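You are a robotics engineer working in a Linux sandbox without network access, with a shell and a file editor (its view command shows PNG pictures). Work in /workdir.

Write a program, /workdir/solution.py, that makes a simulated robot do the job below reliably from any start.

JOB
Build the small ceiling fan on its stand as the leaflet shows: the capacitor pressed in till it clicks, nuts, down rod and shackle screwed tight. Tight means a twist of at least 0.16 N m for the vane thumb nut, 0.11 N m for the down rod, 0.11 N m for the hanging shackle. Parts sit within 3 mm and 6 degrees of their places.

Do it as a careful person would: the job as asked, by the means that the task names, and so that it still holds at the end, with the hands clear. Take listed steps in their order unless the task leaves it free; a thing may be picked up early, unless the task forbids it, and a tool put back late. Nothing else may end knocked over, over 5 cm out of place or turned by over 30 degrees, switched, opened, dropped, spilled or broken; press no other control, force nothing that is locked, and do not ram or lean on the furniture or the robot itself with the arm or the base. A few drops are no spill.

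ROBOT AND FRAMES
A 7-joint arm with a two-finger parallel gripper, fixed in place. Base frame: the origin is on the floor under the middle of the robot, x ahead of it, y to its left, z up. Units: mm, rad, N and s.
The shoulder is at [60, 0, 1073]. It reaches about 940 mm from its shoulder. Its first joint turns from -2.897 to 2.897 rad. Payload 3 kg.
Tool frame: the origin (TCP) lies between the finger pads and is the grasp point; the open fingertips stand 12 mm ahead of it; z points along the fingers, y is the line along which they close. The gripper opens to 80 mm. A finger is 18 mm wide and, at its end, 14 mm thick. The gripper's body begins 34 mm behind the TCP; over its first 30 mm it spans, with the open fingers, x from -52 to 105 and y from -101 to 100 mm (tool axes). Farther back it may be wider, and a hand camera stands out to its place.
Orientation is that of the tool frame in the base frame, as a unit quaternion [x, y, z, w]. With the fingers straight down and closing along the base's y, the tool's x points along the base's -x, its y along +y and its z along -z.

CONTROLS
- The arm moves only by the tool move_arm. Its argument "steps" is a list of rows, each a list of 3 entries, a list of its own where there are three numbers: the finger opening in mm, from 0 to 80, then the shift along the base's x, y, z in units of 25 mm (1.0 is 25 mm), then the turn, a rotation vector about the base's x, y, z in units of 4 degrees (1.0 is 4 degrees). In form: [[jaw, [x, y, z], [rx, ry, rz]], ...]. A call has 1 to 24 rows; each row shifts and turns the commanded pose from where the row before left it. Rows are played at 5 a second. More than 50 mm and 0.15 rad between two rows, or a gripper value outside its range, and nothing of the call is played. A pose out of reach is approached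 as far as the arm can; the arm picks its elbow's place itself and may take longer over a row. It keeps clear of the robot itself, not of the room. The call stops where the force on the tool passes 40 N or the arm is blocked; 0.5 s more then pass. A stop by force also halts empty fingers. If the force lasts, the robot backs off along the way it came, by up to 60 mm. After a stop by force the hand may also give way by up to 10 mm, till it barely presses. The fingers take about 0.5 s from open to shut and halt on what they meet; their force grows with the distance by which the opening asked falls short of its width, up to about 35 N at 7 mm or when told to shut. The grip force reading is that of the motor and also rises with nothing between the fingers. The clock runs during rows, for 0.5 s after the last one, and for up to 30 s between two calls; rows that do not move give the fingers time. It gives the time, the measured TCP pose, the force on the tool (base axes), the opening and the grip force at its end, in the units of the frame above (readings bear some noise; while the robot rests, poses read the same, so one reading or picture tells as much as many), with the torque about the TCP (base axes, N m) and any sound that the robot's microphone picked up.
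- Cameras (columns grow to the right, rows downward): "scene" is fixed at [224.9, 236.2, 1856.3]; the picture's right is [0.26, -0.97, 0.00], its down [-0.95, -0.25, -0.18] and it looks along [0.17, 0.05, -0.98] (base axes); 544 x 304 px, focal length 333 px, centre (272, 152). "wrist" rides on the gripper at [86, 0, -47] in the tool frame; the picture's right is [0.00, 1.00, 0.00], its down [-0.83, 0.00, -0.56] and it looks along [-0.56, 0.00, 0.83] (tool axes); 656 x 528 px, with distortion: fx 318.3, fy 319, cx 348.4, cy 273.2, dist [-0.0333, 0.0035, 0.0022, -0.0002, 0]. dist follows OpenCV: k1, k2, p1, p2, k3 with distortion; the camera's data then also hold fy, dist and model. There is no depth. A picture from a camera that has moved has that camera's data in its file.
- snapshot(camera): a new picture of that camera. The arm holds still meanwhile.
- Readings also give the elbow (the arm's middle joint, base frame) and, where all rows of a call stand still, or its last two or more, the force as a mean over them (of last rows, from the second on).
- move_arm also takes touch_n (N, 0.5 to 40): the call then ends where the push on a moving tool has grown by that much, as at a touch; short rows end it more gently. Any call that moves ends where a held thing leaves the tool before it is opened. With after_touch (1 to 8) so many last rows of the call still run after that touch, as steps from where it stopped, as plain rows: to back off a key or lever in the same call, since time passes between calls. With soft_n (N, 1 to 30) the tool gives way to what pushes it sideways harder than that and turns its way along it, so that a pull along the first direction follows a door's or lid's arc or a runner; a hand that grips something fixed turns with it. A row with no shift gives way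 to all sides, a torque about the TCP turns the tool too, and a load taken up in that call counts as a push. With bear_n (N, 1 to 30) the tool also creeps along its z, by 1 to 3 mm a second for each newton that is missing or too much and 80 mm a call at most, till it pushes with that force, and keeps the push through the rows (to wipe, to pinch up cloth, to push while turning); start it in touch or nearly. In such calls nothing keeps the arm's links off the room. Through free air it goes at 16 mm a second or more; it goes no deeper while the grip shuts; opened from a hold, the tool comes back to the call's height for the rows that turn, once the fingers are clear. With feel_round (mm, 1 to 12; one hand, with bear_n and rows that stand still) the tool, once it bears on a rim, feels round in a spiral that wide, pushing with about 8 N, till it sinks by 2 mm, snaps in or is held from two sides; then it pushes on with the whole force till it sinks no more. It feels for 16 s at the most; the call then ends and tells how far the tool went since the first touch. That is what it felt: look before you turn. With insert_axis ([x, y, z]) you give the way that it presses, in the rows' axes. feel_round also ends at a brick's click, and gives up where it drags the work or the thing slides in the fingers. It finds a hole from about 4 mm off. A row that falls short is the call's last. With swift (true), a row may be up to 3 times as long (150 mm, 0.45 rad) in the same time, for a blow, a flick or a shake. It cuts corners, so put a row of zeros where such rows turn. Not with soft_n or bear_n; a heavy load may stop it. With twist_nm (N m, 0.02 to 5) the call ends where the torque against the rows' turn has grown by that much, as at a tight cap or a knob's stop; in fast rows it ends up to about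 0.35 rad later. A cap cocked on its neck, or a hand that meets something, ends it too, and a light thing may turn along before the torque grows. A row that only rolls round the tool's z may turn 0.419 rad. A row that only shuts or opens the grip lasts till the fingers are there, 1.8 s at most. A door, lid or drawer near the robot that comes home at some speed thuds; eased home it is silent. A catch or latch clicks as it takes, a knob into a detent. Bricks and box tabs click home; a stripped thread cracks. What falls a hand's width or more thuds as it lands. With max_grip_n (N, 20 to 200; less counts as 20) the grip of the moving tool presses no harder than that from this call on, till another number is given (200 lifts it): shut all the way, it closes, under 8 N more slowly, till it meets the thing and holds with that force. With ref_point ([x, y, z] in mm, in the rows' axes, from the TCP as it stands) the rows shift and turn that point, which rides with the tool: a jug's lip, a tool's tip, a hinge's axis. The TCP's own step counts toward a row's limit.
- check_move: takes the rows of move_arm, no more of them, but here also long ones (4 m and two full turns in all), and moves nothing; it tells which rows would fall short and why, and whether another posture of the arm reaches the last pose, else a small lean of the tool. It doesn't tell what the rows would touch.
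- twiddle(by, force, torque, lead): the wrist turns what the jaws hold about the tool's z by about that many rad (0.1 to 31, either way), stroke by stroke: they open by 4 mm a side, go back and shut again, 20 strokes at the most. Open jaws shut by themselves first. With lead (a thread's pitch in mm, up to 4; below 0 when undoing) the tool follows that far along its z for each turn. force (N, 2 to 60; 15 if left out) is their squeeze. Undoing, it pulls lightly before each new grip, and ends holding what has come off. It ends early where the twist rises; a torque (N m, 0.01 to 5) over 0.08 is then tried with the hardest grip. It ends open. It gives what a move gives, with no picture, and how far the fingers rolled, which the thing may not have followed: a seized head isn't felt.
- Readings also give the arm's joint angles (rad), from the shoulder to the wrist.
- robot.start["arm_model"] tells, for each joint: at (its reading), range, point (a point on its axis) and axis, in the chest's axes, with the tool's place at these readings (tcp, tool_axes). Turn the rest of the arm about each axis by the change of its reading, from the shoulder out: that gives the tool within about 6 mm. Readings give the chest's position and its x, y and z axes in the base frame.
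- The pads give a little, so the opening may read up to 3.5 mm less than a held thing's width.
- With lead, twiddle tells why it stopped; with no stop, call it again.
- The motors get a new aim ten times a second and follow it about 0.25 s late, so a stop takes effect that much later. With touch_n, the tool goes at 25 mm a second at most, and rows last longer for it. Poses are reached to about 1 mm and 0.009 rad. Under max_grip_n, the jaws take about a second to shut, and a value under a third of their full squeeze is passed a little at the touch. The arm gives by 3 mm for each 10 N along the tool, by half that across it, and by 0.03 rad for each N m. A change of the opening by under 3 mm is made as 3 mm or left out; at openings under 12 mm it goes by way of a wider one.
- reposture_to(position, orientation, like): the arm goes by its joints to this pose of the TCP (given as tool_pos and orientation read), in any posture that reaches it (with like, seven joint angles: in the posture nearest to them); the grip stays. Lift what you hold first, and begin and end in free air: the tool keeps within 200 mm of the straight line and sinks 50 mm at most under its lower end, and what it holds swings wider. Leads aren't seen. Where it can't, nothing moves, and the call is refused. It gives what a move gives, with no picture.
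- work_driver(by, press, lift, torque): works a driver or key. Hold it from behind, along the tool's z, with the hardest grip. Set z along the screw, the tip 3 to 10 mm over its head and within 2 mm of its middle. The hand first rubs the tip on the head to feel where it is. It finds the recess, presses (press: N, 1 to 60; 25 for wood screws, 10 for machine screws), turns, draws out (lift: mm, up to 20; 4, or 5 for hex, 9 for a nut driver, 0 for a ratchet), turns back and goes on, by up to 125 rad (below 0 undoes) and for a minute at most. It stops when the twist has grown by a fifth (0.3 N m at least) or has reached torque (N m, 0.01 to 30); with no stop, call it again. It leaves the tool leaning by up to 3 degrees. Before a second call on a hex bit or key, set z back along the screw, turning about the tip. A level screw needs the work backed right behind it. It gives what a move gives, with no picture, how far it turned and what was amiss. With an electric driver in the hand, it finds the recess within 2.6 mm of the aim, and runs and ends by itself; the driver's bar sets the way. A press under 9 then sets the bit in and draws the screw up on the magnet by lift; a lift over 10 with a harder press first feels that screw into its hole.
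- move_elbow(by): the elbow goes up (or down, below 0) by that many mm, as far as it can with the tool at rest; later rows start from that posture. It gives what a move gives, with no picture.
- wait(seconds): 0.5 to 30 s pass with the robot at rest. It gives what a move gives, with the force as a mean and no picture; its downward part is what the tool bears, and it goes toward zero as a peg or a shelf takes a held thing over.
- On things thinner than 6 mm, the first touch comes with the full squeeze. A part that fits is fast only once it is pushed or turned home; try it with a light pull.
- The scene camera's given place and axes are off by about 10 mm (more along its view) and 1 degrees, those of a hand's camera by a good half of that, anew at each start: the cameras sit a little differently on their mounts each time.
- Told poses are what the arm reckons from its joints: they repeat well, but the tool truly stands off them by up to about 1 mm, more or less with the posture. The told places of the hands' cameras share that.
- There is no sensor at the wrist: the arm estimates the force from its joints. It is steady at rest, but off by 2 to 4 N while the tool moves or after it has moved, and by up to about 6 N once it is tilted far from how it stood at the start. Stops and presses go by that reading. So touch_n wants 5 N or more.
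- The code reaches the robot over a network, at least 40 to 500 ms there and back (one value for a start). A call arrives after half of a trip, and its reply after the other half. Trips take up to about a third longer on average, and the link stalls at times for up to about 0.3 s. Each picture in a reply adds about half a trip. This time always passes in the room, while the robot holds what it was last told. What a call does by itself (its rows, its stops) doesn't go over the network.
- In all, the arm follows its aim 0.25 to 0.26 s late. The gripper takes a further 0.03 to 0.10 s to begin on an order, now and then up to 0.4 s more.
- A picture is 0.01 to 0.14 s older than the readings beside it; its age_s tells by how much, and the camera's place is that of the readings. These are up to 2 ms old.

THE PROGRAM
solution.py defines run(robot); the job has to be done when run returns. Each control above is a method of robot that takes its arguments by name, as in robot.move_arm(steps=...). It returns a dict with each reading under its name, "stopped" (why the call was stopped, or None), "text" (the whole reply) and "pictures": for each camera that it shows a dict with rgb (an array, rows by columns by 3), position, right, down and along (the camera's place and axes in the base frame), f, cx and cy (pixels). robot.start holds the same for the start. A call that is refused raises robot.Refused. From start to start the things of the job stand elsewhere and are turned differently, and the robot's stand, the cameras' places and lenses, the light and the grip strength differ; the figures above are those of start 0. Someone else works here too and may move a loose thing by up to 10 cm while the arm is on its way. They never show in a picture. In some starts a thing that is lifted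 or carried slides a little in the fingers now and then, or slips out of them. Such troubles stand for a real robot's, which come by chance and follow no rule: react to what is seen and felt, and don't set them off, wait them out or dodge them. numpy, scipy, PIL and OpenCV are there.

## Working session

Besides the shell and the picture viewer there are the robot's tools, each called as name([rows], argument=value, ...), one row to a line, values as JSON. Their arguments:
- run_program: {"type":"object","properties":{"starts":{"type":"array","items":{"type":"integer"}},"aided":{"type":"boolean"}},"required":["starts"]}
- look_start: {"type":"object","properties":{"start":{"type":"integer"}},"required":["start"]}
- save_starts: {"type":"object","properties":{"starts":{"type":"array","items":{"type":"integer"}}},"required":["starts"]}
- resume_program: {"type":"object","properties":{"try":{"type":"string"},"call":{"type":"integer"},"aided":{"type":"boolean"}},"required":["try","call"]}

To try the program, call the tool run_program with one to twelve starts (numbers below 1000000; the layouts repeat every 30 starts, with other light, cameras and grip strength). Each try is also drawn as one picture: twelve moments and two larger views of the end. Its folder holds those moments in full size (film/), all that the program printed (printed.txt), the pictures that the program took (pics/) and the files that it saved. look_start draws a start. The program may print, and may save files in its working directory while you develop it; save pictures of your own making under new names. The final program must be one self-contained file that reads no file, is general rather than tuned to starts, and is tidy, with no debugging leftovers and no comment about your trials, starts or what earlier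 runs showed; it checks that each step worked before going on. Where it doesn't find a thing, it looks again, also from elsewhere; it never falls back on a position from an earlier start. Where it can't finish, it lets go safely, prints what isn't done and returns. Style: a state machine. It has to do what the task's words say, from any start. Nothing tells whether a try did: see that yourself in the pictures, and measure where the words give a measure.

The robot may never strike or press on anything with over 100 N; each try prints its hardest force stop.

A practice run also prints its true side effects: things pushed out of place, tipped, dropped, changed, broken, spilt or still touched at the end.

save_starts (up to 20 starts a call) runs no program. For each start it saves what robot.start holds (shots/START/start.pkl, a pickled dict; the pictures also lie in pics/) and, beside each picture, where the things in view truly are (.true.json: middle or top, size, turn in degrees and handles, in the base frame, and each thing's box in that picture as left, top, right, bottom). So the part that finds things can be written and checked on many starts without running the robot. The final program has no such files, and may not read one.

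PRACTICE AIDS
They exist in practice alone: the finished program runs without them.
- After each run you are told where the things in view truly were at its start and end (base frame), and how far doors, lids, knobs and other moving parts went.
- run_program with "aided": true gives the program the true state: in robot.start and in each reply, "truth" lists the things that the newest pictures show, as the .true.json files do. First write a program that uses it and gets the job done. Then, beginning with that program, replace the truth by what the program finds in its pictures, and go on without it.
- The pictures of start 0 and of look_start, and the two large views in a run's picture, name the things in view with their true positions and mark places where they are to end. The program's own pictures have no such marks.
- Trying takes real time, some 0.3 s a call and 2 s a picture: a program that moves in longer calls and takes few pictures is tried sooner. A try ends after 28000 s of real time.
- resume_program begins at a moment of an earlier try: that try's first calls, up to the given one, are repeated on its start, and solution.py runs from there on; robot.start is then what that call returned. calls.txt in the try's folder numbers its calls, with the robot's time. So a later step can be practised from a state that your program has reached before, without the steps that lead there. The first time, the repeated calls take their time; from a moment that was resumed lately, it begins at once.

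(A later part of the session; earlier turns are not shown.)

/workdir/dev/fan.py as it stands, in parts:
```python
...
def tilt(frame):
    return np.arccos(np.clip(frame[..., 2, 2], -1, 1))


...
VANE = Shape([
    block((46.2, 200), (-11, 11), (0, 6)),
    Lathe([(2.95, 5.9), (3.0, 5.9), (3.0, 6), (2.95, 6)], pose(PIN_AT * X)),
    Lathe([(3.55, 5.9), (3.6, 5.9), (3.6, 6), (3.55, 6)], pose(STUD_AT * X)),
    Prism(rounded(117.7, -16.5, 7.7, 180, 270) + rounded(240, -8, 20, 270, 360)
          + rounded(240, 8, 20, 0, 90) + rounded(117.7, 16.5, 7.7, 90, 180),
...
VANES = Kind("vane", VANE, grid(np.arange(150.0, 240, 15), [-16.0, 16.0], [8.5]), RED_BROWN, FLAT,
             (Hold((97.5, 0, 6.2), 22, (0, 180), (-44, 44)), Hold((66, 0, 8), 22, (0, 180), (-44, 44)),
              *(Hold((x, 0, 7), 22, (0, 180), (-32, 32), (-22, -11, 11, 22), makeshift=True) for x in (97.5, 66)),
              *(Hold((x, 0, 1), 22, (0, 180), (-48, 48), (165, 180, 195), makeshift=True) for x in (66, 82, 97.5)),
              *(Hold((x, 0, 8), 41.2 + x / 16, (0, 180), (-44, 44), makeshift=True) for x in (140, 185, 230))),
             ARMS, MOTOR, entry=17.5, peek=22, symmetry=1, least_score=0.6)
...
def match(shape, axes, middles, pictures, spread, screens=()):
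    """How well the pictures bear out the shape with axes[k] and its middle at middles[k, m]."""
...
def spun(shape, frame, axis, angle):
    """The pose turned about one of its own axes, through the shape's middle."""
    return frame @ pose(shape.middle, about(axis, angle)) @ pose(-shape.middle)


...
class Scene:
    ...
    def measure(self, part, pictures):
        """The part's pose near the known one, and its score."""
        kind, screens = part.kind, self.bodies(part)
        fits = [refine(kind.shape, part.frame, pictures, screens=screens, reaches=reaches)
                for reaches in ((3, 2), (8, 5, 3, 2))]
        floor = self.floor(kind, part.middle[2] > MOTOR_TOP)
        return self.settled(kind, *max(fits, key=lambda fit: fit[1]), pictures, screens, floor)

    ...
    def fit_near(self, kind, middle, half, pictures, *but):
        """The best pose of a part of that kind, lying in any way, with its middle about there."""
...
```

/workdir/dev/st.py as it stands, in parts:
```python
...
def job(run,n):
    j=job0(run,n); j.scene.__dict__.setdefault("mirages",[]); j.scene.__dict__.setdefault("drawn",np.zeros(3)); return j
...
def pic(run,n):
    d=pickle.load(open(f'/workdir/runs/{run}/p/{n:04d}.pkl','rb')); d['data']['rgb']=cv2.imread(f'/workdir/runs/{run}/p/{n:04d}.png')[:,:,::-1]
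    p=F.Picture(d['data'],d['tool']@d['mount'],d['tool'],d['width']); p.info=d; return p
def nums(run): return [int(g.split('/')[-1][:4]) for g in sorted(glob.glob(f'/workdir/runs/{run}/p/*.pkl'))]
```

```bash
cd /workdir; cat src/70_scene.py
```

```text
# --------------------------------------------------------------- what is known of the table

@dataclasses.dataclass(eq=False)
class Part:
    """A part and its pose. `seat` is the number of the seat that it has been put on.

    It is `fast` once it has clicked or come tight there, and `done` once it has been seen in place.
    It is `inspected` once it has been measured from close by where it now lies, and `doubted` if it
    then did not show under the hand. `lettering` sums the signs that a capacitor's z points to its top.
    `rests` are the poses in which it has been set aside.
    """

    kind: Kind
    frame: np.ndarray
    seat: int = None
    fast: bool = False
    done: bool = False
    inspected: bool = False
    doubted: bool = False
    lettering: float = 0.0
    tightenings: int = 0
    rests: tuple = ()

    @property
    def middle(self):
        return place(self.frame, self.kind.shape.middle)


def cloud(bodies):
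    return [place(frame, shape.surface(1.4)) for shape, frame in bodies]


def spun(shape, frame, axis, angle):
    """The pose turned about one of its own axes, through the shape's middle."""
    return frame @ pose(shape.middle, about(axis, angle)) @ pose(-shape.middle)


def lettering(frame, picture):
    """How much more of the capacitor's print shows just over its middle than just under it."""
    angles, levels = circle(96), np.arange(4, 32.1, 0.5)
    points = place(frame, 9.85 * heading(angles)[:, None] + np.outer(levels, Z))
    brightness = np.log(picture.sample(picture.rgb, picture.pixels(points))[..., :2].sum(2) + 8)
    facing = np.sum(heading(angles) @ frame[:3, :3].T * unit(picture.eye - points[:, 28]), 1) > 0.3
    ink = np.clip(np.median(brightness, 1, keepdims=True) - brightness - 0.12, 0, 0.5)[facing].sum(0)
    return ink[np.abs(levels - 22.25) < 3.75].sum() - ink[np.abs(levels - 13.75) < 3.75].sum()


class Scene:
    """The motor, the boards, the leaflet and the parts, as last seen.

    `mirages` looked like parts from afar but not from close by. `failed` are grips that did not work.
    `drawn` is how far the stand has been drawn away from its working place, to free a part.
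    """

    def __init__(self):
        self.motor, self.drawn, self.white = None, np.zeros(3), np.zeros(3)
        self.boards, self.pegs, self.leaflets, self.parts = [], [], [], []
        self.lost_at, self.mirages, self.failed = [], [], []
        self.table, self.clutter = np.zeros((0, 3)), np.zeros((0, 3))

    def of_kind(self, kind):
        return [part for part in self.parts if part.kind is kind]

    def bodies(self, *but):
        """The motor and the parts: all that can hide a part."""
        return [(MOTOR, self.motor)] + [(part.kind.shape, part.frame) for part in self.parts if part not in but]

    def missing(self):
        return [kind for kind in EASIEST_SEEN_FIRST if len(self.of_kind(kind)) < len(kind.seats)]

    def loose(self):
        return [part for part in self.parts if part.seat is None]

    def free_seats(self, kind):
        return sorted(set(range(len(kind.seats))) - {part.seat for part in self.of_kind(kind)})

    def heights(self, *but, wary=False, vanes=False, motor=True):
        """The height map. A wary one reckons with each missing part standing anywhere.

        With `vanes`, it is as it will be when all the vanes are on.
        """
        fixtures = [(shape, frame) for shape, frames in
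                    ((BOARD, self.boards), (BOARD_RESTS, self.boards[:1]), (BOARD_PEG, self.pegs),
                     (LEAFLET, self.leaflets), (VANE, self.motor @ ARMS if vanes else ())) for frame in frames]
        heights = HeightMap([self.clutter, *cloud(fixtures + self.bodies(*but)[0 if motor else 1:])])
        for kind in self.missing() if wary else ():
            heights.tops = np.maximum(heights.tops, np.float32(VANE_RESTS + 2 * kind.shape.middle[2]))
        return heights

    def fallen(self, part):
        """Whether it is a vane that lies off its board."""
        return part.kind is VANES and length(part.middle - self.boards[0][:3, 3]) > 150

    def covered(self, part):
        """Whether another loose part lies over it."""
        others = HeightMap(cloud((other.kind.shape, other.frame) for other in self.loose() if other is not part))
        points = place(part.frame, part.kind.shape.surface(4.0))
        return np.sum(others.under(points) > points[:, 2] + 10) > 20

    def seat(self, kind, number):
        return self.motor @ kind.seats[number]

    def move_motor(self, frame):
        for part in self.parts:
            if part.seat is not None:
                part.frame = frame @ inverse(self.motor) @ part.frame
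        self.motor = frame

    def shifted(self, shift):
        """The scene as it would be with the stand drawn by that much."""
        scene = copy.copy(self)
        scene.parts = [part if part.seat is None else copy.copy(part) for part in self.parts]
        scene.drawn = self.drawn + shift
        scene.move_motor(pose(shift) @ self.motor)
        return scene

    def floor(self, kind=None, upper=False):
        """The heights at which a part of that kind lies: table, boards, stand and motor; if `upper`, also the vanes."""
        boards = [(BOARD, raised(board, (kind is VANES) * (VANE_RESTS - BOARD_TOP))) for board in self.boards]
        vanes = [(VANE, part.frame) for part in self.of_kind(VANES) if upper and part.seat is not None]
        return HeightMap(cloud(boards + vanes + [(MOTOR_AND_FEET, self.motor)]))

    def mark_pegs(self):
        """The vanes lie along their board's x. The other board has a peg under the rod and one at the next corner."""
        along = sum((vane.frame[:3, 0] for vane in self.of_kind(VANES)), np.zeros(3))
        self.boards[0] = max(self.boards[0] @ turns(4), key=lambda board: board[:3, 0] @ along)
        corners = self.boards[1] @ turns(4) @ pose((85, 85, 0))
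        under_rod = [k for k in range(4) for rod in self.of_kind(RODS) if length((corners[k] - rod.frame)[:3, 3]) < 10]
        self.pegs = list(corners[[under_rod[0], under_rod[0] - 1]] if under_rod else corners)

    def coloured(self, limits, tints):
        tints = tints - self.white
        return ((tints > limits[0]) & (tints < limits[1])).all(-1)

    def looks_like(self, kind, frame, pictures):
        """Whether the kind's colour shows there. A standing rod mirrors the table, whatever its colour."""
        core = place(frame, kind.core)
        return (kind is RODS and frame[2, 2] > 0.9) or any(
            np.mean(self.coloured(kind.tints, picture.tints(core)) & picture.shows(core)) > 0.3 for picture in pictures)

    def taken(self, kind, frame, *but):
        """Whether a known part or a mirage already fills that place. A vane can only be mistaken for a vane."""
        own, known = place(frame, kind.shape.surface(4.0))[::3], self.of_kind(kind) if kind is VANES else self.parts
        for part in known + [mirage for mirage in self.mirages if mirage.kind is kind and not but]:
            if part not in but and length(part.middle - place(frame, kind.shape.middle)) < 150:
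                close = length(own[:, None] - place(part.frame, part.kind.shape.surface(4.0))[::3]) < 4
                if max(close.any(0).mean(), close.any(1).mean()) > 0.3:
                    return True
        return False

    def likely_spots(self, kind, spots, pictures):
        """The spots on the floors that are free of loose parts and near something of the kind's colour."""
        known, found = HeightMap(cloud((part.kind.shape, part.frame) for part in self.loose())), []
        for lowest, floor in ((0, self.floor(kind)), (MOTOR_TOP + 1, self.floor(upper=True))):
            level = spots + np.outer(floor.under(spots) - spots[:, 2], Z)
            probes = level + min(kind.shape.middle[2], 25 if kind.shape.radius > 40 else 12) * Z
            likely = np.zeros(floor.SIZE, np.uint8)
            for picture in pictures:
                coloured = self.coloured(kind.tints, picture.tints(probes)) | (kind is RODS)
                likely[floor.cells(probes[coloured & picture.shows(probes)])] = 1
            likely = cv2.dilate(likely, None, iterations=6)[floor.cells(spots)] > 0
            found.append(level[likely & (level[:, 2] > lowest) & (known.gap(level[:, None], 6) >= 0)])
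        return np.vstack(found)

    def lying(self, kind, spots, pictures):
        """Fits of unknown parts of a kind that lie on a floor."""
        shape = kind.shape
        for rough in search(shape, kind.attitudes, self.likely_spots(kind, spots, pictures), pictures, 3,
                            20 if kind is NUTS else 8, apart=min(shape.radius, 35), screens=self.bodies()):
            if kind in self.missing() and not self.taken(kind, rough):
                yield self.fit_near(kind, place(rough, shape.middle), 6, pictures)
        if kind is VANES and kind in self.missing():
            yield from self.fallen_vanes(spots[::2], pictures)

    def fallen_vanes(self, spots, pictures):
        """Fits of vanes that lie across other things: at any height and slant where two pictures show their colour."""
        known, middles = HeightMap(cloud(self.bodies()[1:]), 0.0), []
        for level in np.arange(TABLE + 8, MOTOR_TOP + 35, 12):
            probes = spots * (1, 1, 0) + level * Z
            votes = sum(self.coloured(VANES.tints, view.tints(probes)) & view.shows(probes) for view in pictures)
            likely = HeightMap([probes[(votes > 1) & (np.abs(known.under(probes) - level) > 20)]])
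            middles.append(probes[likely.gap(probes[:, None], 12) < 1])
        for rough in search(VANE, SLANTED, np.vstack(middles), pictures, 5, 6, apart=35, resting=False):
            yield best_fit(VANE, spun(VANE, rough, X, np.array([0, -30, 30, 180]) * DEG), pictures,
                           screens=self.bodies(), reaches=(10, 8, 5, 3, 2))

    def find(self, kind, spots, pictures):
        """Add the parts of a kind that are not yet known and show plainly over the spots.

        Gives those that need a closer look, the likeliest first: faint ones, and all once a part has been lost.
        """
        faint = []
        for frame, score in self.lying(kind, spots, pictures):
            if kind in self.missing() and not self.lost_at and self.believable(kind, frame, score - 0.1, pictures):
                self.parts.append(Part(kind, frame))
            elif self.believable(kind, frame, score + 0.1, pictures):
                faint.append((frame, score))
        return [Part(kind, frame) for frame, _ in sorted(faint, key=lambda fit: -fit[1])]

    def measure(self, part, pictures):
        """The part's pose near the known one, and its score."""
        kind, screens = part.kind, self.bodies(part)
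        fits = [refine(kind.shape, part.frame, pictures, screens=screens, reaches=reaches)
                for reaches in ((3, 2), (8, 5, 3, 2))]
        floor = self.floor(kind, part.middle[2] > MOTOR_TOP)
        return self.settled(kind, *max(fits, key=lambda fit: fit[1]), pictures, screens, floor)

    def confirm(self, part, pictures):
        """Measure a part again. Tells whether it still shows about where it was."""
        frame, score = self.measure(part, pictures)
        found = self.believable(part.kind, frame, score, pictures, part)
        part.frame = frame if found else part.frame
        return found

    @staticmethod
    def outline(part, eye):
        return place(part.frame, part.kind.shape.edges(place(inverse(part.frame), eye))[0][::3])

    def in_view(self, part, pictures, *but, share=0.7):
        """The pictures that can show that share of the part's outline."""
        return [picture for picture in pictures
                if picture.shows(self.outline(part, picture.eye), self.bodies(part, *but)).mean() > share]

    def glimpse(self, part, picture):
        """The part's pose and score by one picture, taking its height and tilt as known."""
        return refine(part.kind.shape, part.frame, [picture], ABOUT_THERE, self.bodies(part))

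    def forget(self, part):
        self.parts.remove(part)
        self.lost_at.append(part.middle)

    def review(self, pictures, centre, radius):
        """Measure the loose parts near a point again; forget those that the pictures should show and do not."""
        for part in self.loose():
            showing = self.in_view(part, pictures) if length((part.middle - centre)[:2]) < radius else []
            if len(showing) == 1 and self.glimpse(part, showing[0])[1] < 0.7 * part.kind.least_score:
                self.forget(part)
            elif len(showing) > 1 and not part.inspected and not self.confirm(part, showing):
                self.forget(part)

    def supported(self, kind, frame, *but):
        """Whether a part in that pose lies on something, and not in it."""
        points = place(frame, kind.shape.surface(4.0))
        floor = self.floor(upper=points[:, 2].mean() > MOTOR_TOP)
        floor.tops = cv2.erode(floor.tops, None, iterations=2)
        return floor.gap(points, 0) > -4.5 and self.heights(*but).gap(points, 4) < 4.5

    def believable(self, kind, frame, score, pictures, *but):
        if score < kind.least_score or self.taken(kind, frame, *but):
            return False
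        showing = self.in_view(Part(kind, frame), pictures, *but, share=0.35)
        return (len(showing) >= min(len(pictures), 2) and self.looks_like(kind, frame, showing)
                and (kind is VANES or self.supported(kind, frame, *but)))

    def fit_near(self, kind, middle, half, pictures, *but):
        """The best pose of a part of that kind, lying in any way, with its middle about there."""
        shape, screens, floor = kind.shape, self.bodies(*but), self.floor(kind, middle[2] > MOTOR_TOP)
        levels = np.unique(floor.under(patch(middle, 12, 12, [0])).round())
        frames = search(shape, kind.attitudes, patch(middle, half, 2, levels), pictures, 1.5, 3)
        frame, score = best_fit(shape, frames, pictures, screens=screens, reaches=(4, 3, 2))
        if score < 0.8 * kind.least_score:
            return frame, score
        rival = spun(shape, frame, X, np.pi) if kind.round else spun(shape, frame, Z, np.pi / 2)
        frame, score = best_fit(shape, [frame, rival], pictures, screens=screens, reaches=(4, 3, 2))
        return self.settled(kind, frame, score, pictures, screens, floor)

    @staticmethod
    def settled(kind, frame, score, pictures, screens, floor):
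        """The pose squared up and set down on the floor, if that fits the pictures about as well."""
        shape = kind.shape
        quarters = turn(swing(frame[2, :3], np.round(frame[2, :3]))).T if not kind.round else None
        axes = frame[:3, :3] @ quarters if not kind.round else stood(unit(frame[:3, 2] * (
            (0, 0, 1) if abs(frame[2, 2]) > 0.7 else (1, 1, 0))))
        square = pose(place(frame, shape.middle), axes) @ pose(-shape.middle)
        gap = floor.gap(place(square, shape.surface(4.0)), 0)
        if abs(gap) < 4.5 and length(swing(axes[:, 2], frame[:3, 2])) < 9 * DEG:
            square, square_score = refine(shape, raised(square, -gap), pictures, STANDING, screens)
            if square_score > score - 0.07:
                return square, square_score
        return frame, score
```

```bash
cd /workdir; cat src/90_job.py
```

```text
# ------------------------------------------------------------------- the part in the hand

def seen_grip(kind, grip, picture):
    """The grip as a picture shows it, allowing for a slide between the pads, and the score."""
    tool, shape = picture.tool, kind.shape

    def fit(frame, along_view, twist):
        middle = place(frame, shape.middle)
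        view, closing = unit(tool[:3, 3] - picture.eye), tool[:3, 1]
        axes = np.c_[np.cross(closing, view), closing, view]
        stiffness = spring((1, 1, along_view), (0.002, twist, 0.002), axes, tool[:3, 3] - middle)
        return refine(shape, frame, [picture], stiffness)

    frame, score = fit(tool @ inverse(grip), 0.03, 0.003)
    if score < 0.5 or length((frame @ grip - tool)[:3, 3]) > 2.2:
        slides = grid(np.arange(-12, 13, 1.5), [0.0], np.arange(-6, 19, 1.5))
        frames = tool @ pose(slides, about(Y, np.arange(-30, 31, 3) * DEG)[:, None]) @ inverse(grip)
        rough = match(shape, frames[:, 0, :3, :3], place(frames, shape.middle[None])[..., 0, :], [picture], 1.0)
        fits = [fit(start, 0.5, 0.03) for start in [frame, *frames.reshape(-1, 4, 4)[np.argsort(-rough.ravel())[:5]]]]
        frame, score = max(fits, key=lambda found: found[1])
    return inverse(frame) @ tool, score


# ---------------------------------------------------------------------- the state machine

State = enum.Enum("State", "FIND_FAN SURVEY DRAW_STAND CHOOSE SEEK INSPECT TAKE SET_ASIDE FIT PRESS TIGHTEN CHECK "
                           "RECOVER REGAIN REVIEW LEAVE END")


class Job:
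    """Each state is the method of the same name, which does one step and gives the next state.

    `move` is the move under way. The stand is to be drawn by `shift`, stands `off_place` from its working
    place, and has been `stuck` so many times. The job is `unsure` while the table needs a new look.
    """

    MOST_SETBACKS, MOST_STEPS = 25, 400
    HOVER = 10.0

    def __init__(self, robot):
        self.arm, self.scene = Arm(robot), Scene()
        self.kinematics, self.lookout = self.arm.kinematics, Lookout(self.arm, self.scene)
        self.move, self.setbacks, self.searches = None, 0, 0
        self.shift, self.off_place, self.shifts_tried, self.stuck = np.zeros(3), np.zeros(3), [], 0
        self.surveyed, self.unsure = False, False

    def run(self, state=State.FIND_FAN):
        for step in itertools.count():
            if state is State.END:
                return
            if state is not State.LEAVE and (self.setbacks > self.MOST_SETBACKS or step > self.MOST_STEPS):
                state = State.LEAVE
            try:
                state = getattr(self, state.name.lower())()
            except (Trouble, self.arm.robot.Refused) as trouble:
                self.set_back(f"{state.name.lower()}: {trouble}")
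                state = State.END if state is State.LEAVE else State.RECOVER

    def set_back(self, what):
        print(what)
        self.setbacks += 1

    def find_fan(self):
        self.lookout.find_motor()
        self.lookout.measure_motor()
        self.lookout.find_boards()
        return State.SURVEY

    def survey(self):
        """Find the parts. If the motor's threads are out of easy reach, the stand is to come a little nearer."""
        self.lookout.survey_boards()
        self.surveyed, self.shift = True, nearer_place(self.kinematics, self.scene)
        self.off_place = -self.shift
        return State.DRAW_STAND if self.shift.any() else State.CHOOSE

    def draw_stand(self):
        """Draw the stand along the table by the motor's middle stud. The hand has to run a little ahead of it."""
        arm, scene, heights = self.arm, self.scene, self.scene.heights()
        start, self.move, arm.opening = scene.motor[:3, 3], None, STUD_OPENING
        way = self.shift + STAND_LAG * unit(self.shift)
        farther = max(0 * way, way, key=lambda shift: length(start + shift - self.kinematics.shoulder))
        tool = pose(-farther) @ upright_pose(self.kinematics, place(scene.motor, STUD_GRIP) + farther,
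                                             scene.shifted(farther).heights(), STUD_OPENING)[0]
        arm.travel(raised(tool, 20), heights)
        if arm.follow([tool], 3.0, touch_n=8):
            arm.grip(0)
            if arm.follow([pose(way) @ arm.tool], 3.0):
                arm.follow([pose(self.shift - way) @ arm.tool], 3.0)
            scene.move_motor(pose((arm.position - tool[:3, 3]) * (1, 1, 0)) @ scene.motor)
            arm.grip(STUD_OPENING)
        arm.follow([raised(arm.tool, 30)])
        self.lookout.follow_motor()
        if length(start + self.shift - scene.motor[:3, 3]) > 12:
            self.set_back("the stand did not come along")
            self.stuck += 1
        self.off_place = self.off_place + scene.motor[:3, 3] - start
        scene.drawn = self.off_place * (length(self.off_place) > 12 and self.stuck < 4)
        return State.CHOOSE

    def choose(self):
        """Pick the next move, by the leaflet's order. The stand is drawn away from a part that lies too near it."""
        scene = self.scene
        kind = next((kind for kind in LEAFLET_ORDER if scene.free_seats(kind)), None)
        if kind is None:
            return State.REVIEW
        if scene.missing() and (scene.lost_at or not self.searches):
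            return State.SEEK
        freed = scene.drawn.any() and next_move(self.kinematics, scene.shifted(-scene.drawn), kind)
        self.move = None if freed else next_move(self.kinematics, scene, kind)
        if self.move is not None:
            return State.TAKE if self.move.part.inspected else State.INSPECT
        if scene.drawn.any():
            self.shift = -scene.drawn
            return State.DRAW_STAND
        self.set_back(f"no {kind.name} can be taken")
        doubtful = [part for part in scene.loose() if part.kind is kind and not part.inspected]
        for part in doubtful:
            self.lookout.inspect(part)
        if not doubtful and scene.free_seats(RODS):
            self.shift = freeing_shift(self.kinematics, scene, kind, self.shifts_tried)
            if self.shift is not None:
                self.shifts_tried.append(self.shift)
                return State.DRAW_STAND
        self.setbacks += 4 * (not doubtful)
        return State.SEEK if kind in scene.missing() else State.CHOOSE

    def seek(self):
        """Look for the missing parts: where they were last, then farther and farther afield."""
        scene, motor = self.scene, self.scene.motor[:3, 3]
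        self.searches += 1
        rings = np.vstack([300 * heading(circle(6)), 560 * heading(circle(10))])
        afield = self.lookout.within_reach(place(pose(motor, about(Z, self.searches)), rings))
        places = [*scene.lost_at[::-1], motor, *(board[:3, 3] for board in scene.boards), *afield]
        for centre in places:
            self.lookout.survey(np.r_[centre[:2], TABLE], LEAFLET_ORDER)
            if not scene.missing():
                break
        else:
            scene.mirages = []
        scene.lost_at = []
        return State.CHOOSE

    def inspect(self):
        self.lookout.inspect(self.move.part)
        return State.CHOOSE

    def take(self):
        """Grip the part and lift it. If a last look does not show it, it is first inspected once more."""
        arm, scene, move = self.arm, self.scene, self.move
        part, hold = move.part, move.hold
        part.frame, part.inspected = move.tool @ inverse(move.grip), False
        arm.opening = hold.opening
        arm.travel(raised(backed(hold, move.tool, 15), 25), scene.heights())
        frame, score = scene.glimpse(part, arm.picture())
        shows = score > 0.7 * part.kind.least_score and length((frame @ move.grip - move.tool)[:3, 3]) < 4
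        part.doubted = not (shows or part.doubted)
        if part.doubted:
            self.set_back(f"the {part.kind.name} does not show where it was")
            return State.CHOOSE
        part.frame = frame if shows else part.frame
        tool = part.frame @ move.grip
        if arm.follow([backed(hold, tool, 15), tool], 3.0, touch_n=8) and length((arm.tool - tool)[:3, 3]) < 3.5:
            arm.settle(tool)
        short = (inverse(tool) @ arm.tool)[:3, 3]
        if length(short) < 3.5:
            arm.grip(0)
            if max(hold.width / 3, 0 if hold.makeshift else hold.width - 4.5) < arm.width < hold.width + 2.5:
                move.grip = move.grip @ pose(short * (1, 0, 1))
                arm.load, arm.least_width = place(inverse(move.grip), part.kind.shape.surface(4.0)), arm.width / 3
                arm.follow([raised(arm.tool, 20)], 8.0)
                return State.SET_ASIDE if move.seat is None else State.FIT
        self.set_back(f"the fingers did not get hold of the {part.kind.name}")
        scene.failed.append(move.tool)
        self.let_go()
        return State.CHOOSE

    def let_go(self):
        """Open the fingers and draw them off the part."""
        arm, move = self.arm, self.move
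        if arm.load is not None:
            move.part.frame = arm.tool @ inverse(move.grip)
        arm.grip(move.hold.opening)
        off = backed(move.hold, arm.tool, 15)
        arm.follow([off, raised(off, 15)], 8.0)

    def look_at_load(self):
        """Measure the part in the hand. Gives the picture, and whether the part has slid."""
        arm, move = self.arm, self.move
        picture = arm.picture()
        grip, score = seen_grip(move.part.kind, move.grip, picture)
        change = inverse(move.grip) @ grip
        if score < 0.3:
            return picture, False
        move.grip, arm.load = grip, place(inverse(grip), move.part.kind.shape.surface(4.0))
        return picture, length(change[:3, 3]) > 2.5 or length(turn_vector(change[:3, :3])) > 4 * DEG

    def replan(self, asides):
        """Choose anew where the held part goes. If nothing else will do, it goes back to where it lay."""
        move = self.move
        planner = Planner(self.kinematics, self.scene, move.part, move.seat)
        moves = (planner.complete(move.hold, move.grip[None], np.zeros(1), move.tool[None], aside, cramped)
                 for aside in asides for cramped in (False, True))
        back = dataclasses.replace(move, goal=move.tool @ inverse(move.grip), seat=None)
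        self.move = first_of(moves) or back
        return State.SET_ASIDE if self.move.seat is None else State.FIT

    def set_aside(self):
        arm, move = self.arm, self.move
        arm.travel(raised(move.goal @ move.grip, self.HOVER + 5), self.scene.heights(move.part))
        arm.sink(self.HOVER + 10, 5)
        if on_its_tip(move.part.kind, move.goal):
            flat, path = laying_down(move.goal, move.grip)
            arm.follow(path, 8.0)
            move.grip = inverse(flat) @ arm.tool
        self.let_go()
        move.part.rests += (move.goal,)
        return State.REGAIN if self.unsure else State.CHOOSE

    def fit(self):
        """Hold the part over its seat, line the two up by a picture of both, and put it on."""
        arm, scene, move = self.arm, self.scene, self.move
        part, kind = move.part, move.part.kind
        seat = scene.seat(kind, move.seat)
        over = raised(move.goal, seat[2, 3] + kind.entry + self.HOVER - move.goal[2, 3])
        for _ in range(3):
            sides = over @ move.grip @ pose([kind.peek * Y, -kind.peek * Y])
            arm.travel(sides[length(sides[:, :3, 3] - self.kinematics.shoulder).argmin()], scene.heights(part))
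            picture, slid = self.look_at_load()
            if slid:
                self.set_back(f"the {kind.name} has slid in the fingers")
                return self.replan((False, True))
            aim = self.carrier_shift(picture) @ over @ move.grip
            arm.follow([aim] if kind.peek else [], 10.0)
            arm.settle(raised(aim, 4 - self.HOVER))
            if self.put_on(seat):
                break
            self.set_back(f"the {kind.name} did not go on")
            arm.follow([over @ move.grip], 5.0)
        else:
            self.unsure = True
            return self.replan((True,))
        if kind.snaps and not part.fast:
            self.set_back("the capacitor went in without a click: it is upside down")
            arm.follow([over @ move.grip], 5.0)
            move.grip, part.lettering = spun(kind.shape, pose(), X, np.pi) @ move.grip, 100.0
            return self.replan((True,))
        self.let_go()
        part.seat = move.seat
        return State.TIGHTEN if kind.thread else State.CHECK

    def carrier_shift(self, picture):
        """How far to the side the rod, or else the motor, shows from where it is reckoned to be."""
        scene, part = self.scene, self.move.part
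        carriers = [(MOTOR, scene.motor, NEARLY_THERE)]
        if part.kind.carrier is ROD:
            rod = scene.seat(RODS, 0)
            view = stood(unit(picture.eye - place(rod, 160 * Z)))
            carriers.insert(0, (ROD, rod, spring((1, 1, 0.03), (1e-5,) * 3, view)))
        bodies = [*scene.bodies(part), (part.kind.shape, self.arm.tool @ inverse(self.move.grip))]
        for shape, frame, stiffness in carriers:
            seen, score = refine(shape, frame, [picture], stiffness, [body for body in bodies if body[0] is not shape])
            if score > 0.3:
                return raised(seen, (frame - seen)[2, 3]) @ inverse(frame)
        raise Trouble("the fan is not where it was")

    def height_over(self, seat):
        return (self.arm.tool @ inverse(self.move.grip) - seat)[2, 3]

    def put_on(self, seat):
        """Lower the held part onto its seat, and feel round where it sticks. Tells whether it went on."""
        arm, move, kind = self.arm, self.move, self.move.part.kind
        if kind.snaps:
            arm.sink(self.height_over(seat) + 9, 24, 1.0)
            move.part.fast = arm.heard("snap")
            if not move.part.fast and self.height_over(seat) > 2:
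                arm.feel_round(28)
                move.part.fast = arm.heard("snap")
            return move.part.fast or self.height_over(seat) < 2
        lowest = (move.goal - seat)[2, 3] if kind.slides else kind.rest - 4
        gone_on = kind.entry - 12 if kind.slides else min(kind.rest + 4, (kind.entry + kind.rest) / 2)
        arm.sink(self.height_over(seat) - lowest, 10 if kind.slides else 6, 3.0 if kind.slides else 1.5)
        if sticks := self.height_over(seat) > gone_on:
            arm.feel_round(8)
        if (sticks or kind.slides) and lowest + 3 < self.height_over(seat) < kind.entry - 2:
            arm.sink(self.height_over(seat) - lowest, 8, 3.0 if kind.slides else 1.5)
        return self.height_over(seat) < gone_on

    def press(self):
        """Push the capacitor home with the shut fingers."""
        arm, part, heights = self.arm, self.move.part, self.scene.heights()
        top = place(part.frame, 36 * Z)
        arm.opening = 0.0
        arm.travel(upright_pose(self.kinematics, top + 20 * Z, heights, 0)[0], heights)
        arm.sink(22, 25, 1.0)
        part.fast = part.fast or arm.heard("snap")
        arm.follow([raised(arm.tool, 20)])
        self.setbacks += 1
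        return State.CHECK

    def tighten(self):
        """Screw the part down from straight above until it is tight.

        The twist asked has a margin, which is lessened if the fingers slip before they reach it.
        """
        arm, scene, part = self.arm, self.scene, self.move.part
        kind, thread = part.kind, part.kind.thread
        torque = thread.tight + max(0.12 - 0.025 * part.tightenings, 0.05)
        part.tightenings += 1
        yaws = circle(24) if kind.round else bearing(part.frame[:3, 0]) + circle(kind.symmetry)
        arm.opening = kind.holds[0].opening
        head = part.frame[:3, 3] + thread.height * Z
        tool = upright_pose(self.kinematics, head, scene.heights(part), arm.opening, yaws)[0]
        arm.travel(raised(tool, 25), scene.heights())
        if arm.follow([tool], 3.0, touch_n=8):
            arm.settle(tool)
            lowest = scene.seat(kind, part.seat)[2, 3] + thread.height - 3
            for _ in range(4):
                if not part.fast and arm.position[2] > lowest:
                    part.fast = arm.twiddle(thread, torque)
        arm.follow([raised(arm.tool, 25)], 8.0)
        return State.CHECK

    def check(self):
        """See that the part sits in its place; if it does not, go back to the step that it needs."""
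        scene, part = self.scene, self.move.part
        kind, frame = part.kind, self.lookout.on_fan(part)
        if frame is None:
            self.set_back(f"the {kind.name} does not show on its seat")
            scene.forget(part)
            return State.REGAIN
        seat = scene.seat(kind, part.seat)
        offset = (inverse(seat) @ frame)[:3, 3]
        on_axis, down = length(offset[:2]) < 2.5, offset[2] < 2
        if on_axis and down and (part.fast or not (kind.thread or kind.snaps)):
            part.frame, part.done, self.searches = pose(seat[:3, 3], levelled(frame)[:3, :3]), True, 1
            return State.CHOOSE
        self.set_back(f"the {kind.name} is not home")
        part.frame, part.fast = frame, False
        if on_axis and kind.thread and offset[2] < kind.rest + 2.5:
            return State.TIGHTEN
        if on_axis and kind.snaps and not down and offset[2] < kind.entry + 1:
            return State.PRESS
        part.seat = None
        return State.CHOOSE

    def recover(self):
        """After a trouble: get the hand clear, and put down what it holds."""
        arm, scene, move = self.arm, self.scene, self.move
        self.unsure = True
        if move is not None and arm.opening == 0:
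            scene.failed.append(move.tool)
        if arm.load is None and arm.opening == 0:
            arm.grip(min(arm.width + 9, 80))
            if move is not None and move.part in scene.loose():
                move.part.frame = arm.tool @ inverse(move.grip)
                if move.seat is not None and length((move.part.frame - move.goal)[:2, 3]) < 10:
                    move.part.seat = move.seat
                else:
                    scene.forget(move.part)
        arm.follow([raised(arm.tool, 40)], 10.0)
        arm.unwind()
        if arm.load is not None:
            return self.replan((True,))
        return State.REGAIN if self.surveyed else State.FIND_FAN

    def regain(self):
        """After a trouble: see again where the fan and the loose parts are."""
        scene = self.scene
        self.lookout.follow_motor()
        self.unsure = False
        if self.move is not None and self.move.part in scene.parts and self.move.part.seat is not None:
            return State.CHECK
        if not scene.lost_at:
            self.lookout.survey(scene.boards[1][:3, 3], LEAFLET_ORDER)
        return State.CHOOSE

    def review(self):
        """See the finished fan from three sides: all that can be seen has to be in its place still."""
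        scene = self.scene
        sides = [(110, 40), (180, 40), (-110, 40)]
        pictures = self.lookout.look(scene.motor[:3, 3] + 60 * Z, 330, sides, scene.heights())
        for part in scene.parts:
            scores = [scene.glimpse(part, picture)[1] for picture in scene.in_view(part, pictures)]
            part.done &= max(scores, default=1.0) > 0.6 * part.kind.least_score
        return State.LEAVE

    def leave(self):
        """Put down what is held, take the hand clear, and tell what is not done."""
        arm, scene = self.arm, self.scene
        for kind in LEAFLET_ORDER:
            if wanting := len(kind.seats) - sum(part.done for part in scene.of_kind(kind)):
                print(f"not done: {wanting} x {kind.name}")
        if arm.load is not None:
            self.replan((True,))
            self.set_aside()
        if scene.motor is not None:
            facing = bearing(scene.motor[:3, 3] - self.kinematics.shoulder)
            arm.travel(pose(self.kinematics.shoulder + 400 * heading(facing) + 50 * Z, pointing_down(facing)),
                       scene.heights(wary=True))
        return State.END


def run(robot):
    Job(robot).run()
```

```bash
cd /workdir; cat dev/st.py; cat dev/sum.sh; grep -nE "^[0-9]+ t=" runs/030_start28/log.txt | head -70; sed -n 1,65p src/30_catalogue.py
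```

```text
import pickle,glob,cv2,numpy as np,fan as F,ds
from fan import *
class U(pickle.Unpickler):
    def persistent_load(s,p):
        K={k.name:k for k in F.LEAFLET_ORDER}
        if p in('robot','none'): return None
        if p[0]=='pinch': return Hold((0,0,0),p[1],makeshift=True)
        return K[p[1]].holds[p[2]] if p[0]=='hold' else K[p[1]] if p[0]=='kind' else getattr(F,p[1])
def job(run,n):
    j=job0(run,n); j.scene.__dict__.setdefault("mirages",[]); j.scene.__dict__.setdefault("drawn",np.zeros(3)); return j
def job0(run,n):
    f=sorted(g for g in glob.glob(f'/workdir/runs/{run}/s/*.pkl') if int(g.split('/')[-1][:4])<=n)
    k=[g for g in f if g.split('/')[-1][:4]==f[-1].split('/')[-1][:4]]; k=[g for g in k if 'choose' not in g] or k
    return U(open(k[-1],'rb')).load()[0]
def pic(run,n):
    d=pickle.load(open(f'/workdir/runs/{run}/p/{n:04d}.pkl','rb')); d['data']['rgb']=cv2.imread(f'/workdir/runs/{run}/p/{n:04d}.png')[:,:,::-1]
    p=F.Picture(d['data'],d['tool']@d['mount'],d['tool'],d['width']); p.info=d; return p
def nums(run): return [int(g.split('/')[-1][:4]) for g in sorted(glob.glob(f'/workdir/runs/{run}/p/*.pkl'))]
#!/bin/bash
# summary of runs with prefix $1
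for d in /workdir/runs/$1_*; do echo "== $(basename $d) $(tail -1 $d/log.txt | cut -c1-100)"; grep -h "INJECT\|UNKNOWN\|GIVEUP\|DRAW_STAND\|^!!\|^not done\|Error\|crack\|thud" $d/log.txt | cut -c1-130 | uniq -c | head -${2:-14}; done
1:0 t=0 cpu=0 FIND_FAN 
2:23 t=57 cpu=10 SURVEY 
3:37 t=124 cpu=38 DRAW_STAND 
16:53 t=167 cpu=43 INSPECT vane [389. 624. 766.] t0
17:60 t=188 cpu=46 TAKE vane [389. 624. 766.] t0 H0 lean 12/12 cost 5.2 seat 2 let 0
20:69 t=204 cpu=46 FIT vane [389. 624. 766.] t0
24:79 t=220 cpu=46 CHECK vane [772. 480. 818.] t0
27:84 t=232 cpu=47 INSPECT vane [332. 687. 766.] t0
28:92 t=251 cpu=69 TAKE vane [332. 687. 766.] t0 H0 lean 0/0 cost 2.5 seat 0 let 0
31:101 t=286 cpu=69 FIT vane [332. 687. 766.] t0
37:114 t=311 cpu=69 CHECK vane [523. 390. 819.] t1
40:120 t=328 cpu=70 INSPECT vane [275. 751. 766.] t0
42:128 t=348 cpu=74 TAKE vane [276. 750. 759.] t180 H4 lean 48/54 cost 15.8 seat None let 0
45:137 t=366 cpu=75 SET_ASIDE vane [276. 752. 759.] t180
53:144 t=388 cpu=75 INSPECT vane [276. 751. 767.] t0
55:152 t=403 cpu=77 TAKE vane [283. 757. 763.] t7 H0 lean 9/8 cost 3.1 seat 1 let 0
58:161 t=419 cpu=77 FIT vane [283. 757. 763.] t7
62:171 t=435 cpu=77 CHECK vane [569. 651. 819.] t0
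66:177 t=450 cpu=78 INSPECT vane [569. 651. 814.] t7
67:185 t=468 cpu=80 TAKE vane [569. 651. 815.] t12 H7 lean 15/19 cost 10.2 seat None let 0
70:194 t=482 cpu=80 SET_ASIDE vane [568. 651. 815.] t12
75:198 t=494 cpu=81 INSPECT vane [331. 688. 766.] t15
76:205 t=507 cpu=82 TAKE vane [336. 682. 763.] t1 H0 lean 7/8 cost 4.7 seat 1 let 0
79:214 t=523 cpu=82 FIT vane [337. 681. 763.] t1
83:224 t=539 cpu=83 CHECK vane [569. 651. 821.] t0
87:230 t=554 cpu=84 INSPECT vane [569. 651. 815.] t7
88:238 t=572 cpu=86 TAKE vane [569. 651. 815.] t13 H7 lean 14/17 cost 10.6 seat None let 0
91:247 t=585 cpu=86 SET_ASIDE vane [568. 650. 815.] t13
96:251 t=596 cpu=87 INSPECT vane [389. 625. 763.] t15
97:258 t=610 cpu=88 TAKE vane [393. 620. 763.] t7 H1 lean 7/0 cost 5.4 seat 1 let 0
100:267 t=626 cpu=88 FIT vane [393. 620. 763.] t7
104:277 t=642 cpu=89 CHECK vane [569. 651. 819.] t1
108:283 t=656 cpu=90 INSPECT vane [568. 650. 815.] t7
109:291 t=674 cpu=92 TAKE vane [569. 651. 815.] t14 H7 lean 15/8 cost 10.7 seat None let 0
112:300 t=688 cpu=92 SET_ASIDE vane [568. 650. 815.] t14
117:304 t=699 cpu=92 INSPECT vane [275. 750. 765.] t0
118:306 t=702 cpu=93 SEEK 
120:322 t=754 cpu=113 INSPECT vane [280. 746. 761.] t178
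121:329 t=772 cpu=116 TAKE vane [280. 746. 761.] t178 H4 lean 46/58 cost 17.0 seat None let 0
124:338 t=789 cpu=116 SET_ASIDE vane [280. 745. 761.] t178
132:345 t=811 cpu=117 INSPECT vane [276. 751. 767.] t0
134:353 t=826 cpu=118 SEEK 
137:370 t=881 cpu=135 INSPECT vane [287. 761. 766.] t0
138:377 t=897 cpu=137 TAKE vane [287. 761. 766.] t0 H0 lean 4/4 cost 2.6 seat 1 let 0
141:386 t=913 cpu=137 FIT vane [288. 761. 766.] t0
145:396 t=929 cpu=137 CHECK vane [569. 651. 818.] t0
148:402 t=944 cpu=138 LEAVE 
# ------------------------------------------------------------------ the things' shapes
# The z of a part points up when the part is fitted. The motor's origin is the middle of its
# top, with x toward the capacitor's socket; a vane's origin is the same point.

TABLE = 740.0
BOARD_TOP = TABLE + 8
VANE_RESTS = TABLE + 19.5
MOTOR_TOP = TABLE + 72
ARMS = pose(axes=about(Z, np.array([180, 60, -60]) * DEG))
PIN_AT, STUD_AT, SOCKET_AT = 55.0, 76.0, 25.0


def rounded(x, y, radius, start, end):
    return [(x + radius * np.cos(a), y + radius * np.sin(a)) for a in np.linspace(start, end, 4) * DEG]


MOTOR_BODY = Lathe([(0, -52), (68, -52), (88, -38), (93, -24.2), (93, -19.3), (93, -3), (90, 0), (0, 0)])
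MOTOR = Shape(
    [MOTOR_BODY, peg(5.8, 0, 15.5), Lathe([(10.3, 0), (12.7, 0), (12.7, 7.4), (10.3, 7.4)], pose(SOCKET_AT * X))]
    + [solid for arm in ARMS for solid in (
        peg(2.45, 0, 10, arm @ pose(PIN_AT * X)), peg(2.95, 0, 17.5, arm @ pose(STUD_AT * X)),
        block((161, 175), (-13.8, 13.8), (-60, -0.8), arm), block((50, 180), (-20, 20), (-72, -60), arm))],
    spacing=5.0)
MOTOR_AND_FEET = Shape([peg(90, -1, 0), *(block((50, 180), (-20, 20), (-61, -60), arm) for arm in ARMS)])
BOARD = Shape([block((-125, 125), (-125, 125), (-8, 0))], spacing=8.0)
BOARD_PEG = Shape([peg(7, 0, 12)])
BOARD_RESTS = Shape([block((x - 4, x + 4), (y - 9, y + 9), (0, 11.5)) for x in (-55, 20) for y in (-85, 0, 85)])
LEAFLET = Shape([block((5, 302), (-210, 210), (-1, 0), pose(axes=about(Y, -60.5 * DEG)))], spacing=8.0)
VANE = Shape([
    block((46.2, 200), (-11, 11), (0, 6)),
    Lathe([(2.95, 5.9), (3.0, 5.9), (3.0, 6), (2.95, 6)], pose(PIN_AT * X)),
    Lathe([(3.55, 5.9), (3.6, 5.9), (3.6, 6), (3.55, 6)], pose(STUD_AT * X)),
    Prism(rounded(117.7, -16.5, 7.7, 180, 270) + rounded(240, -8, 20, 270, 360)
          + rounded(240, 8, 20, 0, 90) + rounded(117.7, 16.5, 7.7, 90, 180),
          -2.5, 0, pose(8.5 * Z, about(X, 7.2 * DEG)))], spacing=4.0)
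NUT = Shape([Lathe([(2.9, 0), (7, 0), (7, 4), (12.3, 4), (12.3, 14), (2.9, 14)])])
CAPACITOR = Shape([Lathe([(0, 0), (8.6, 0), (9.85, 1.2), (9.85, 36), (0, 36)])])
ROD = Shape([Lathe([(0, 0), (8.8, 0), (8.8, 150), (5.2, 154), (5.2, 169), (0, 169)])], spacing=3.0)
MOTOR_CANOPY = Shape([Lathe([(40, 0), (43.7, 0), (43.7, 40), (16, 54), (16, 68), (9.35, 68), (9.35, 52), (40, 37)])],
                     spacing=4.0)
SLEEVE = Shape([Lathe([(9.7, 0), (14, 0), (14, 30), (9.7, 30)])])
CEILING_CANOPY = Shape([Lathe([(9.8, 0), (15, 0), (15, 10), (38.7, 27), (38.7, 48), (34.6, 48), (34.6, 29),
                               (9.8, 12)])], spacing=4.0)
SHACKLE = Shape([
    Lathe([(5.9, 0), (11.9, 0), (11.9, 16), (5.9, 16)]), block((-12.5, 12.5), (-14.8, 14.8), (16, 19.5)),
    block((-12.5, 12.5), (-14.8, -12.3), (19.5, 50)), block((-12.5, 12.5), (12.3, 14.8), (19.5, 50)),
    Lathe([(0, -12), (10.9, -12), (10.9, -7.9), (7.6, -2.9), (7.6, 2.9), (10.9, 7.9), (10.9, 12), (0, 12)],
          pose(36 * Z, about(X, np.pi / 2)), creases=False)], spacing=2.5)

# The hand, in the tool frame.
CAMERA_MOUNT = pose((86, 0, -47), turn(turn_vector(np.array([[0, -0.8271, -0.5621], [1, 0, 0], [0, -0.5621, 0.8271]]))))
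HAND = Shape([
    block((-23, 23), (-101, 101), (-50, -34)), block((-32, 32), (-101, 101), (-100, -48)),
    block((-52, -31), (-35, 35), (-85, -41)), block((30, 76), (-20, 20), (-100, -62)),
    block((74, 108), (-22, 22), (-85, -46)), block((-88, 40), (-30, 30), (-145, -105)), peg(46, -190, -100)])


@functools.cache
def fingers(opening, grown=0.0):
    outline = np.array([(-grown, 12 + grown), (-grown, -6), (14 - grown, -34), (38 + grown, -34),
                        (14.5 + grown, -5), (14.5 + grown, 12 + grown)]) + (opening / 2, 0)
    across = np.array([[0, 0, 1], [1, 0, 0], [0, 1, 0]])
    return Shape([Prism(outline, -9 - grown, 9 + grown, pose(axes=about(Z, side) @ across)) for side in (0, np.pi)])
```

```bash
cd /workdir/dev; cat > t71.py <<'E'
import sys,glob,re
from st import *
np.set_printoptions(precision=2,suppress=True,linewidth=200)
for run in sys.argv[1:]:
    N=nums(run)
    L=[l.split() for l in open(f'/workdir/runs/{run}/log.txt') if re.match(r'^\d+ t=',l)]
    for a,b in zip(L,L[1:]):
        if a[3]=='INSPECT' and a[4]=='vane':
            n0,n1=int(a[0]),int(b[0]); ns=[n for n in N if n0<n<=n1]
            if len(ns)<3: continue
            j=job(run,n0); 
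            if j.move is None: continue
            s=j.scene; part=j.move.part; P=[pic(run,n) for n in ns[1:3]]
            f0=part.frame
            fits=[s.measure(part,P), s.fit_near(VANES,part.middle,6,P,part)]
            best=max(fits,key=lambda f:f[1])
            part.frame=spun(VANE,f0,X,np.pi); r1=s.measure(part,P)
            part.frame=spun(VANE,best[0],X,np.pi); r2=s.measure(part,P)
            print(run,n0,' | '.join('t%3.0f %.2f'%(np.degrees(tilt(f)),sc) for f,sc in fits+[r1,r2]),flush=True)
E
OMP_NUM_THREADS=1 timeout 550 python t71.py 030_start28 030_start0 > o1.txt 2>&1 &
OMP_NUM_THREADS=1 timeout 550 python t71.py 030_start14 030_start19 > o2.txt 2>&1; wait; cat o1.txt o2.txt
```

```text
030_start28 53 t  0 0.87 | t  0 0.87 | t179 0.46 | t179 0.47
030_start28 84 t  0 0.84 | t  0 0.83 | t179 0.47 | t179 0.47
030_start28 120 t  0 0.84 | t  0 0.84 | t179 0.49 | t179 0.49
030_start28 144 t  6 0.49 | t  7 0.67 | t173 0.76 | t173 0.76
030_start28 177 t 12 0.66 | t  3 0.30 | t173 0.78 | t173 0.78
030_start28 198 t 27 0.50 | t  1 0.61 | t149 0.31 | t178 0.79
030_start28 230 t 13 0.66 | t  4 0.31 | t173 0.78 | t173 0.78
030_start28 251 t 25 0.54 | t  7 0.61 | t164 0.43 | t173 0.77
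030_start28 283 t 14 0.65 | t  9 0.33 | t173 0.78 | t173 0.78
030_start28 322 t178 0.77 | t  4 0.62 | t  1 0.63 | t  1 0.63
030_start28 345 t  0 0.46 | t  0 0.54 | t178 0.35 | t177 0.44
030_start28 370 t  0 0.83 | t  0 0.83 | t179 0.48 | t179 0.48
030_start0 59 t  0 0.80 | t  0 0.80 | t179 0.45 | t179 0.45
030_start0 91 t  0 0.81 | t  0 0.81 | t179 0.47 | t179 0.47
030_start0 113 t176 0.45 | t  0 0.80 | t  0 0.80 | t179 0.47
030_start0 137 t  7 0.44 | t  7 0.62 | t173 0.77 | t173 0.77
030_start0 195 t173 0.73 | t  5 0.31 | t  7 0.72 | t  7 0.72
030_start0 215 t173 0.71 | t  7 0.59 | t  6 0.59 | t  6 0.59
030_start0 263 t  8 0.80 | t  2 0.58 | t172 0.49 | t172 0.49
030_start0 296 t  0 0.80 | t  0 0.80 | t179 0.48 | t179 0.48
030_start14 73 t  0 0.78 | t  0 0.78 | t179 0.48 | t179 0.48
030_start14 104 t  0 0.80 | t  0 0.80 | t179 0.50 | t179 0.50
030_start14 128 t  0 0.43 | t  6 0.66 | t173 0.76 | t173 0.76
030_start14 155 t174 0.79 | t  5 0.43 | t  8 0.69 | t  8 0.69
030_start14 174 t173 0.76 | t  7 0.64 | t  7 0.66 | t  7 0.66
030_start14 226 t  7 0.81 | t  7 0.81 | t174 0.49 | t174 0.49
030_start14 262 t  0 0.83 | t  0 0.83 | t179 0.55 | t179 0.55
030_start19 43 t  0 0.76 | t  0 0.76 | t180 0.35 | t180 0.43
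030_start19 82 t171 0.74 | t  7 0.59 | t 10 0.63 | t 10 0.63
030_start19 103 t  0 0.78 | t  0 0.78 | t178 0.44 | t179 0.44
030_start19 135 t173 0.62 | t  5 0.46 | t  8 0.53 | t  8 0.53
030_start19 184 t 10 0.81 | t 10 0.60 | t170 0.47 | t170 0.47
030_start19 220 t  0 0.78 | t  0 0.78 | t179 0.46 | t179 0.46
```

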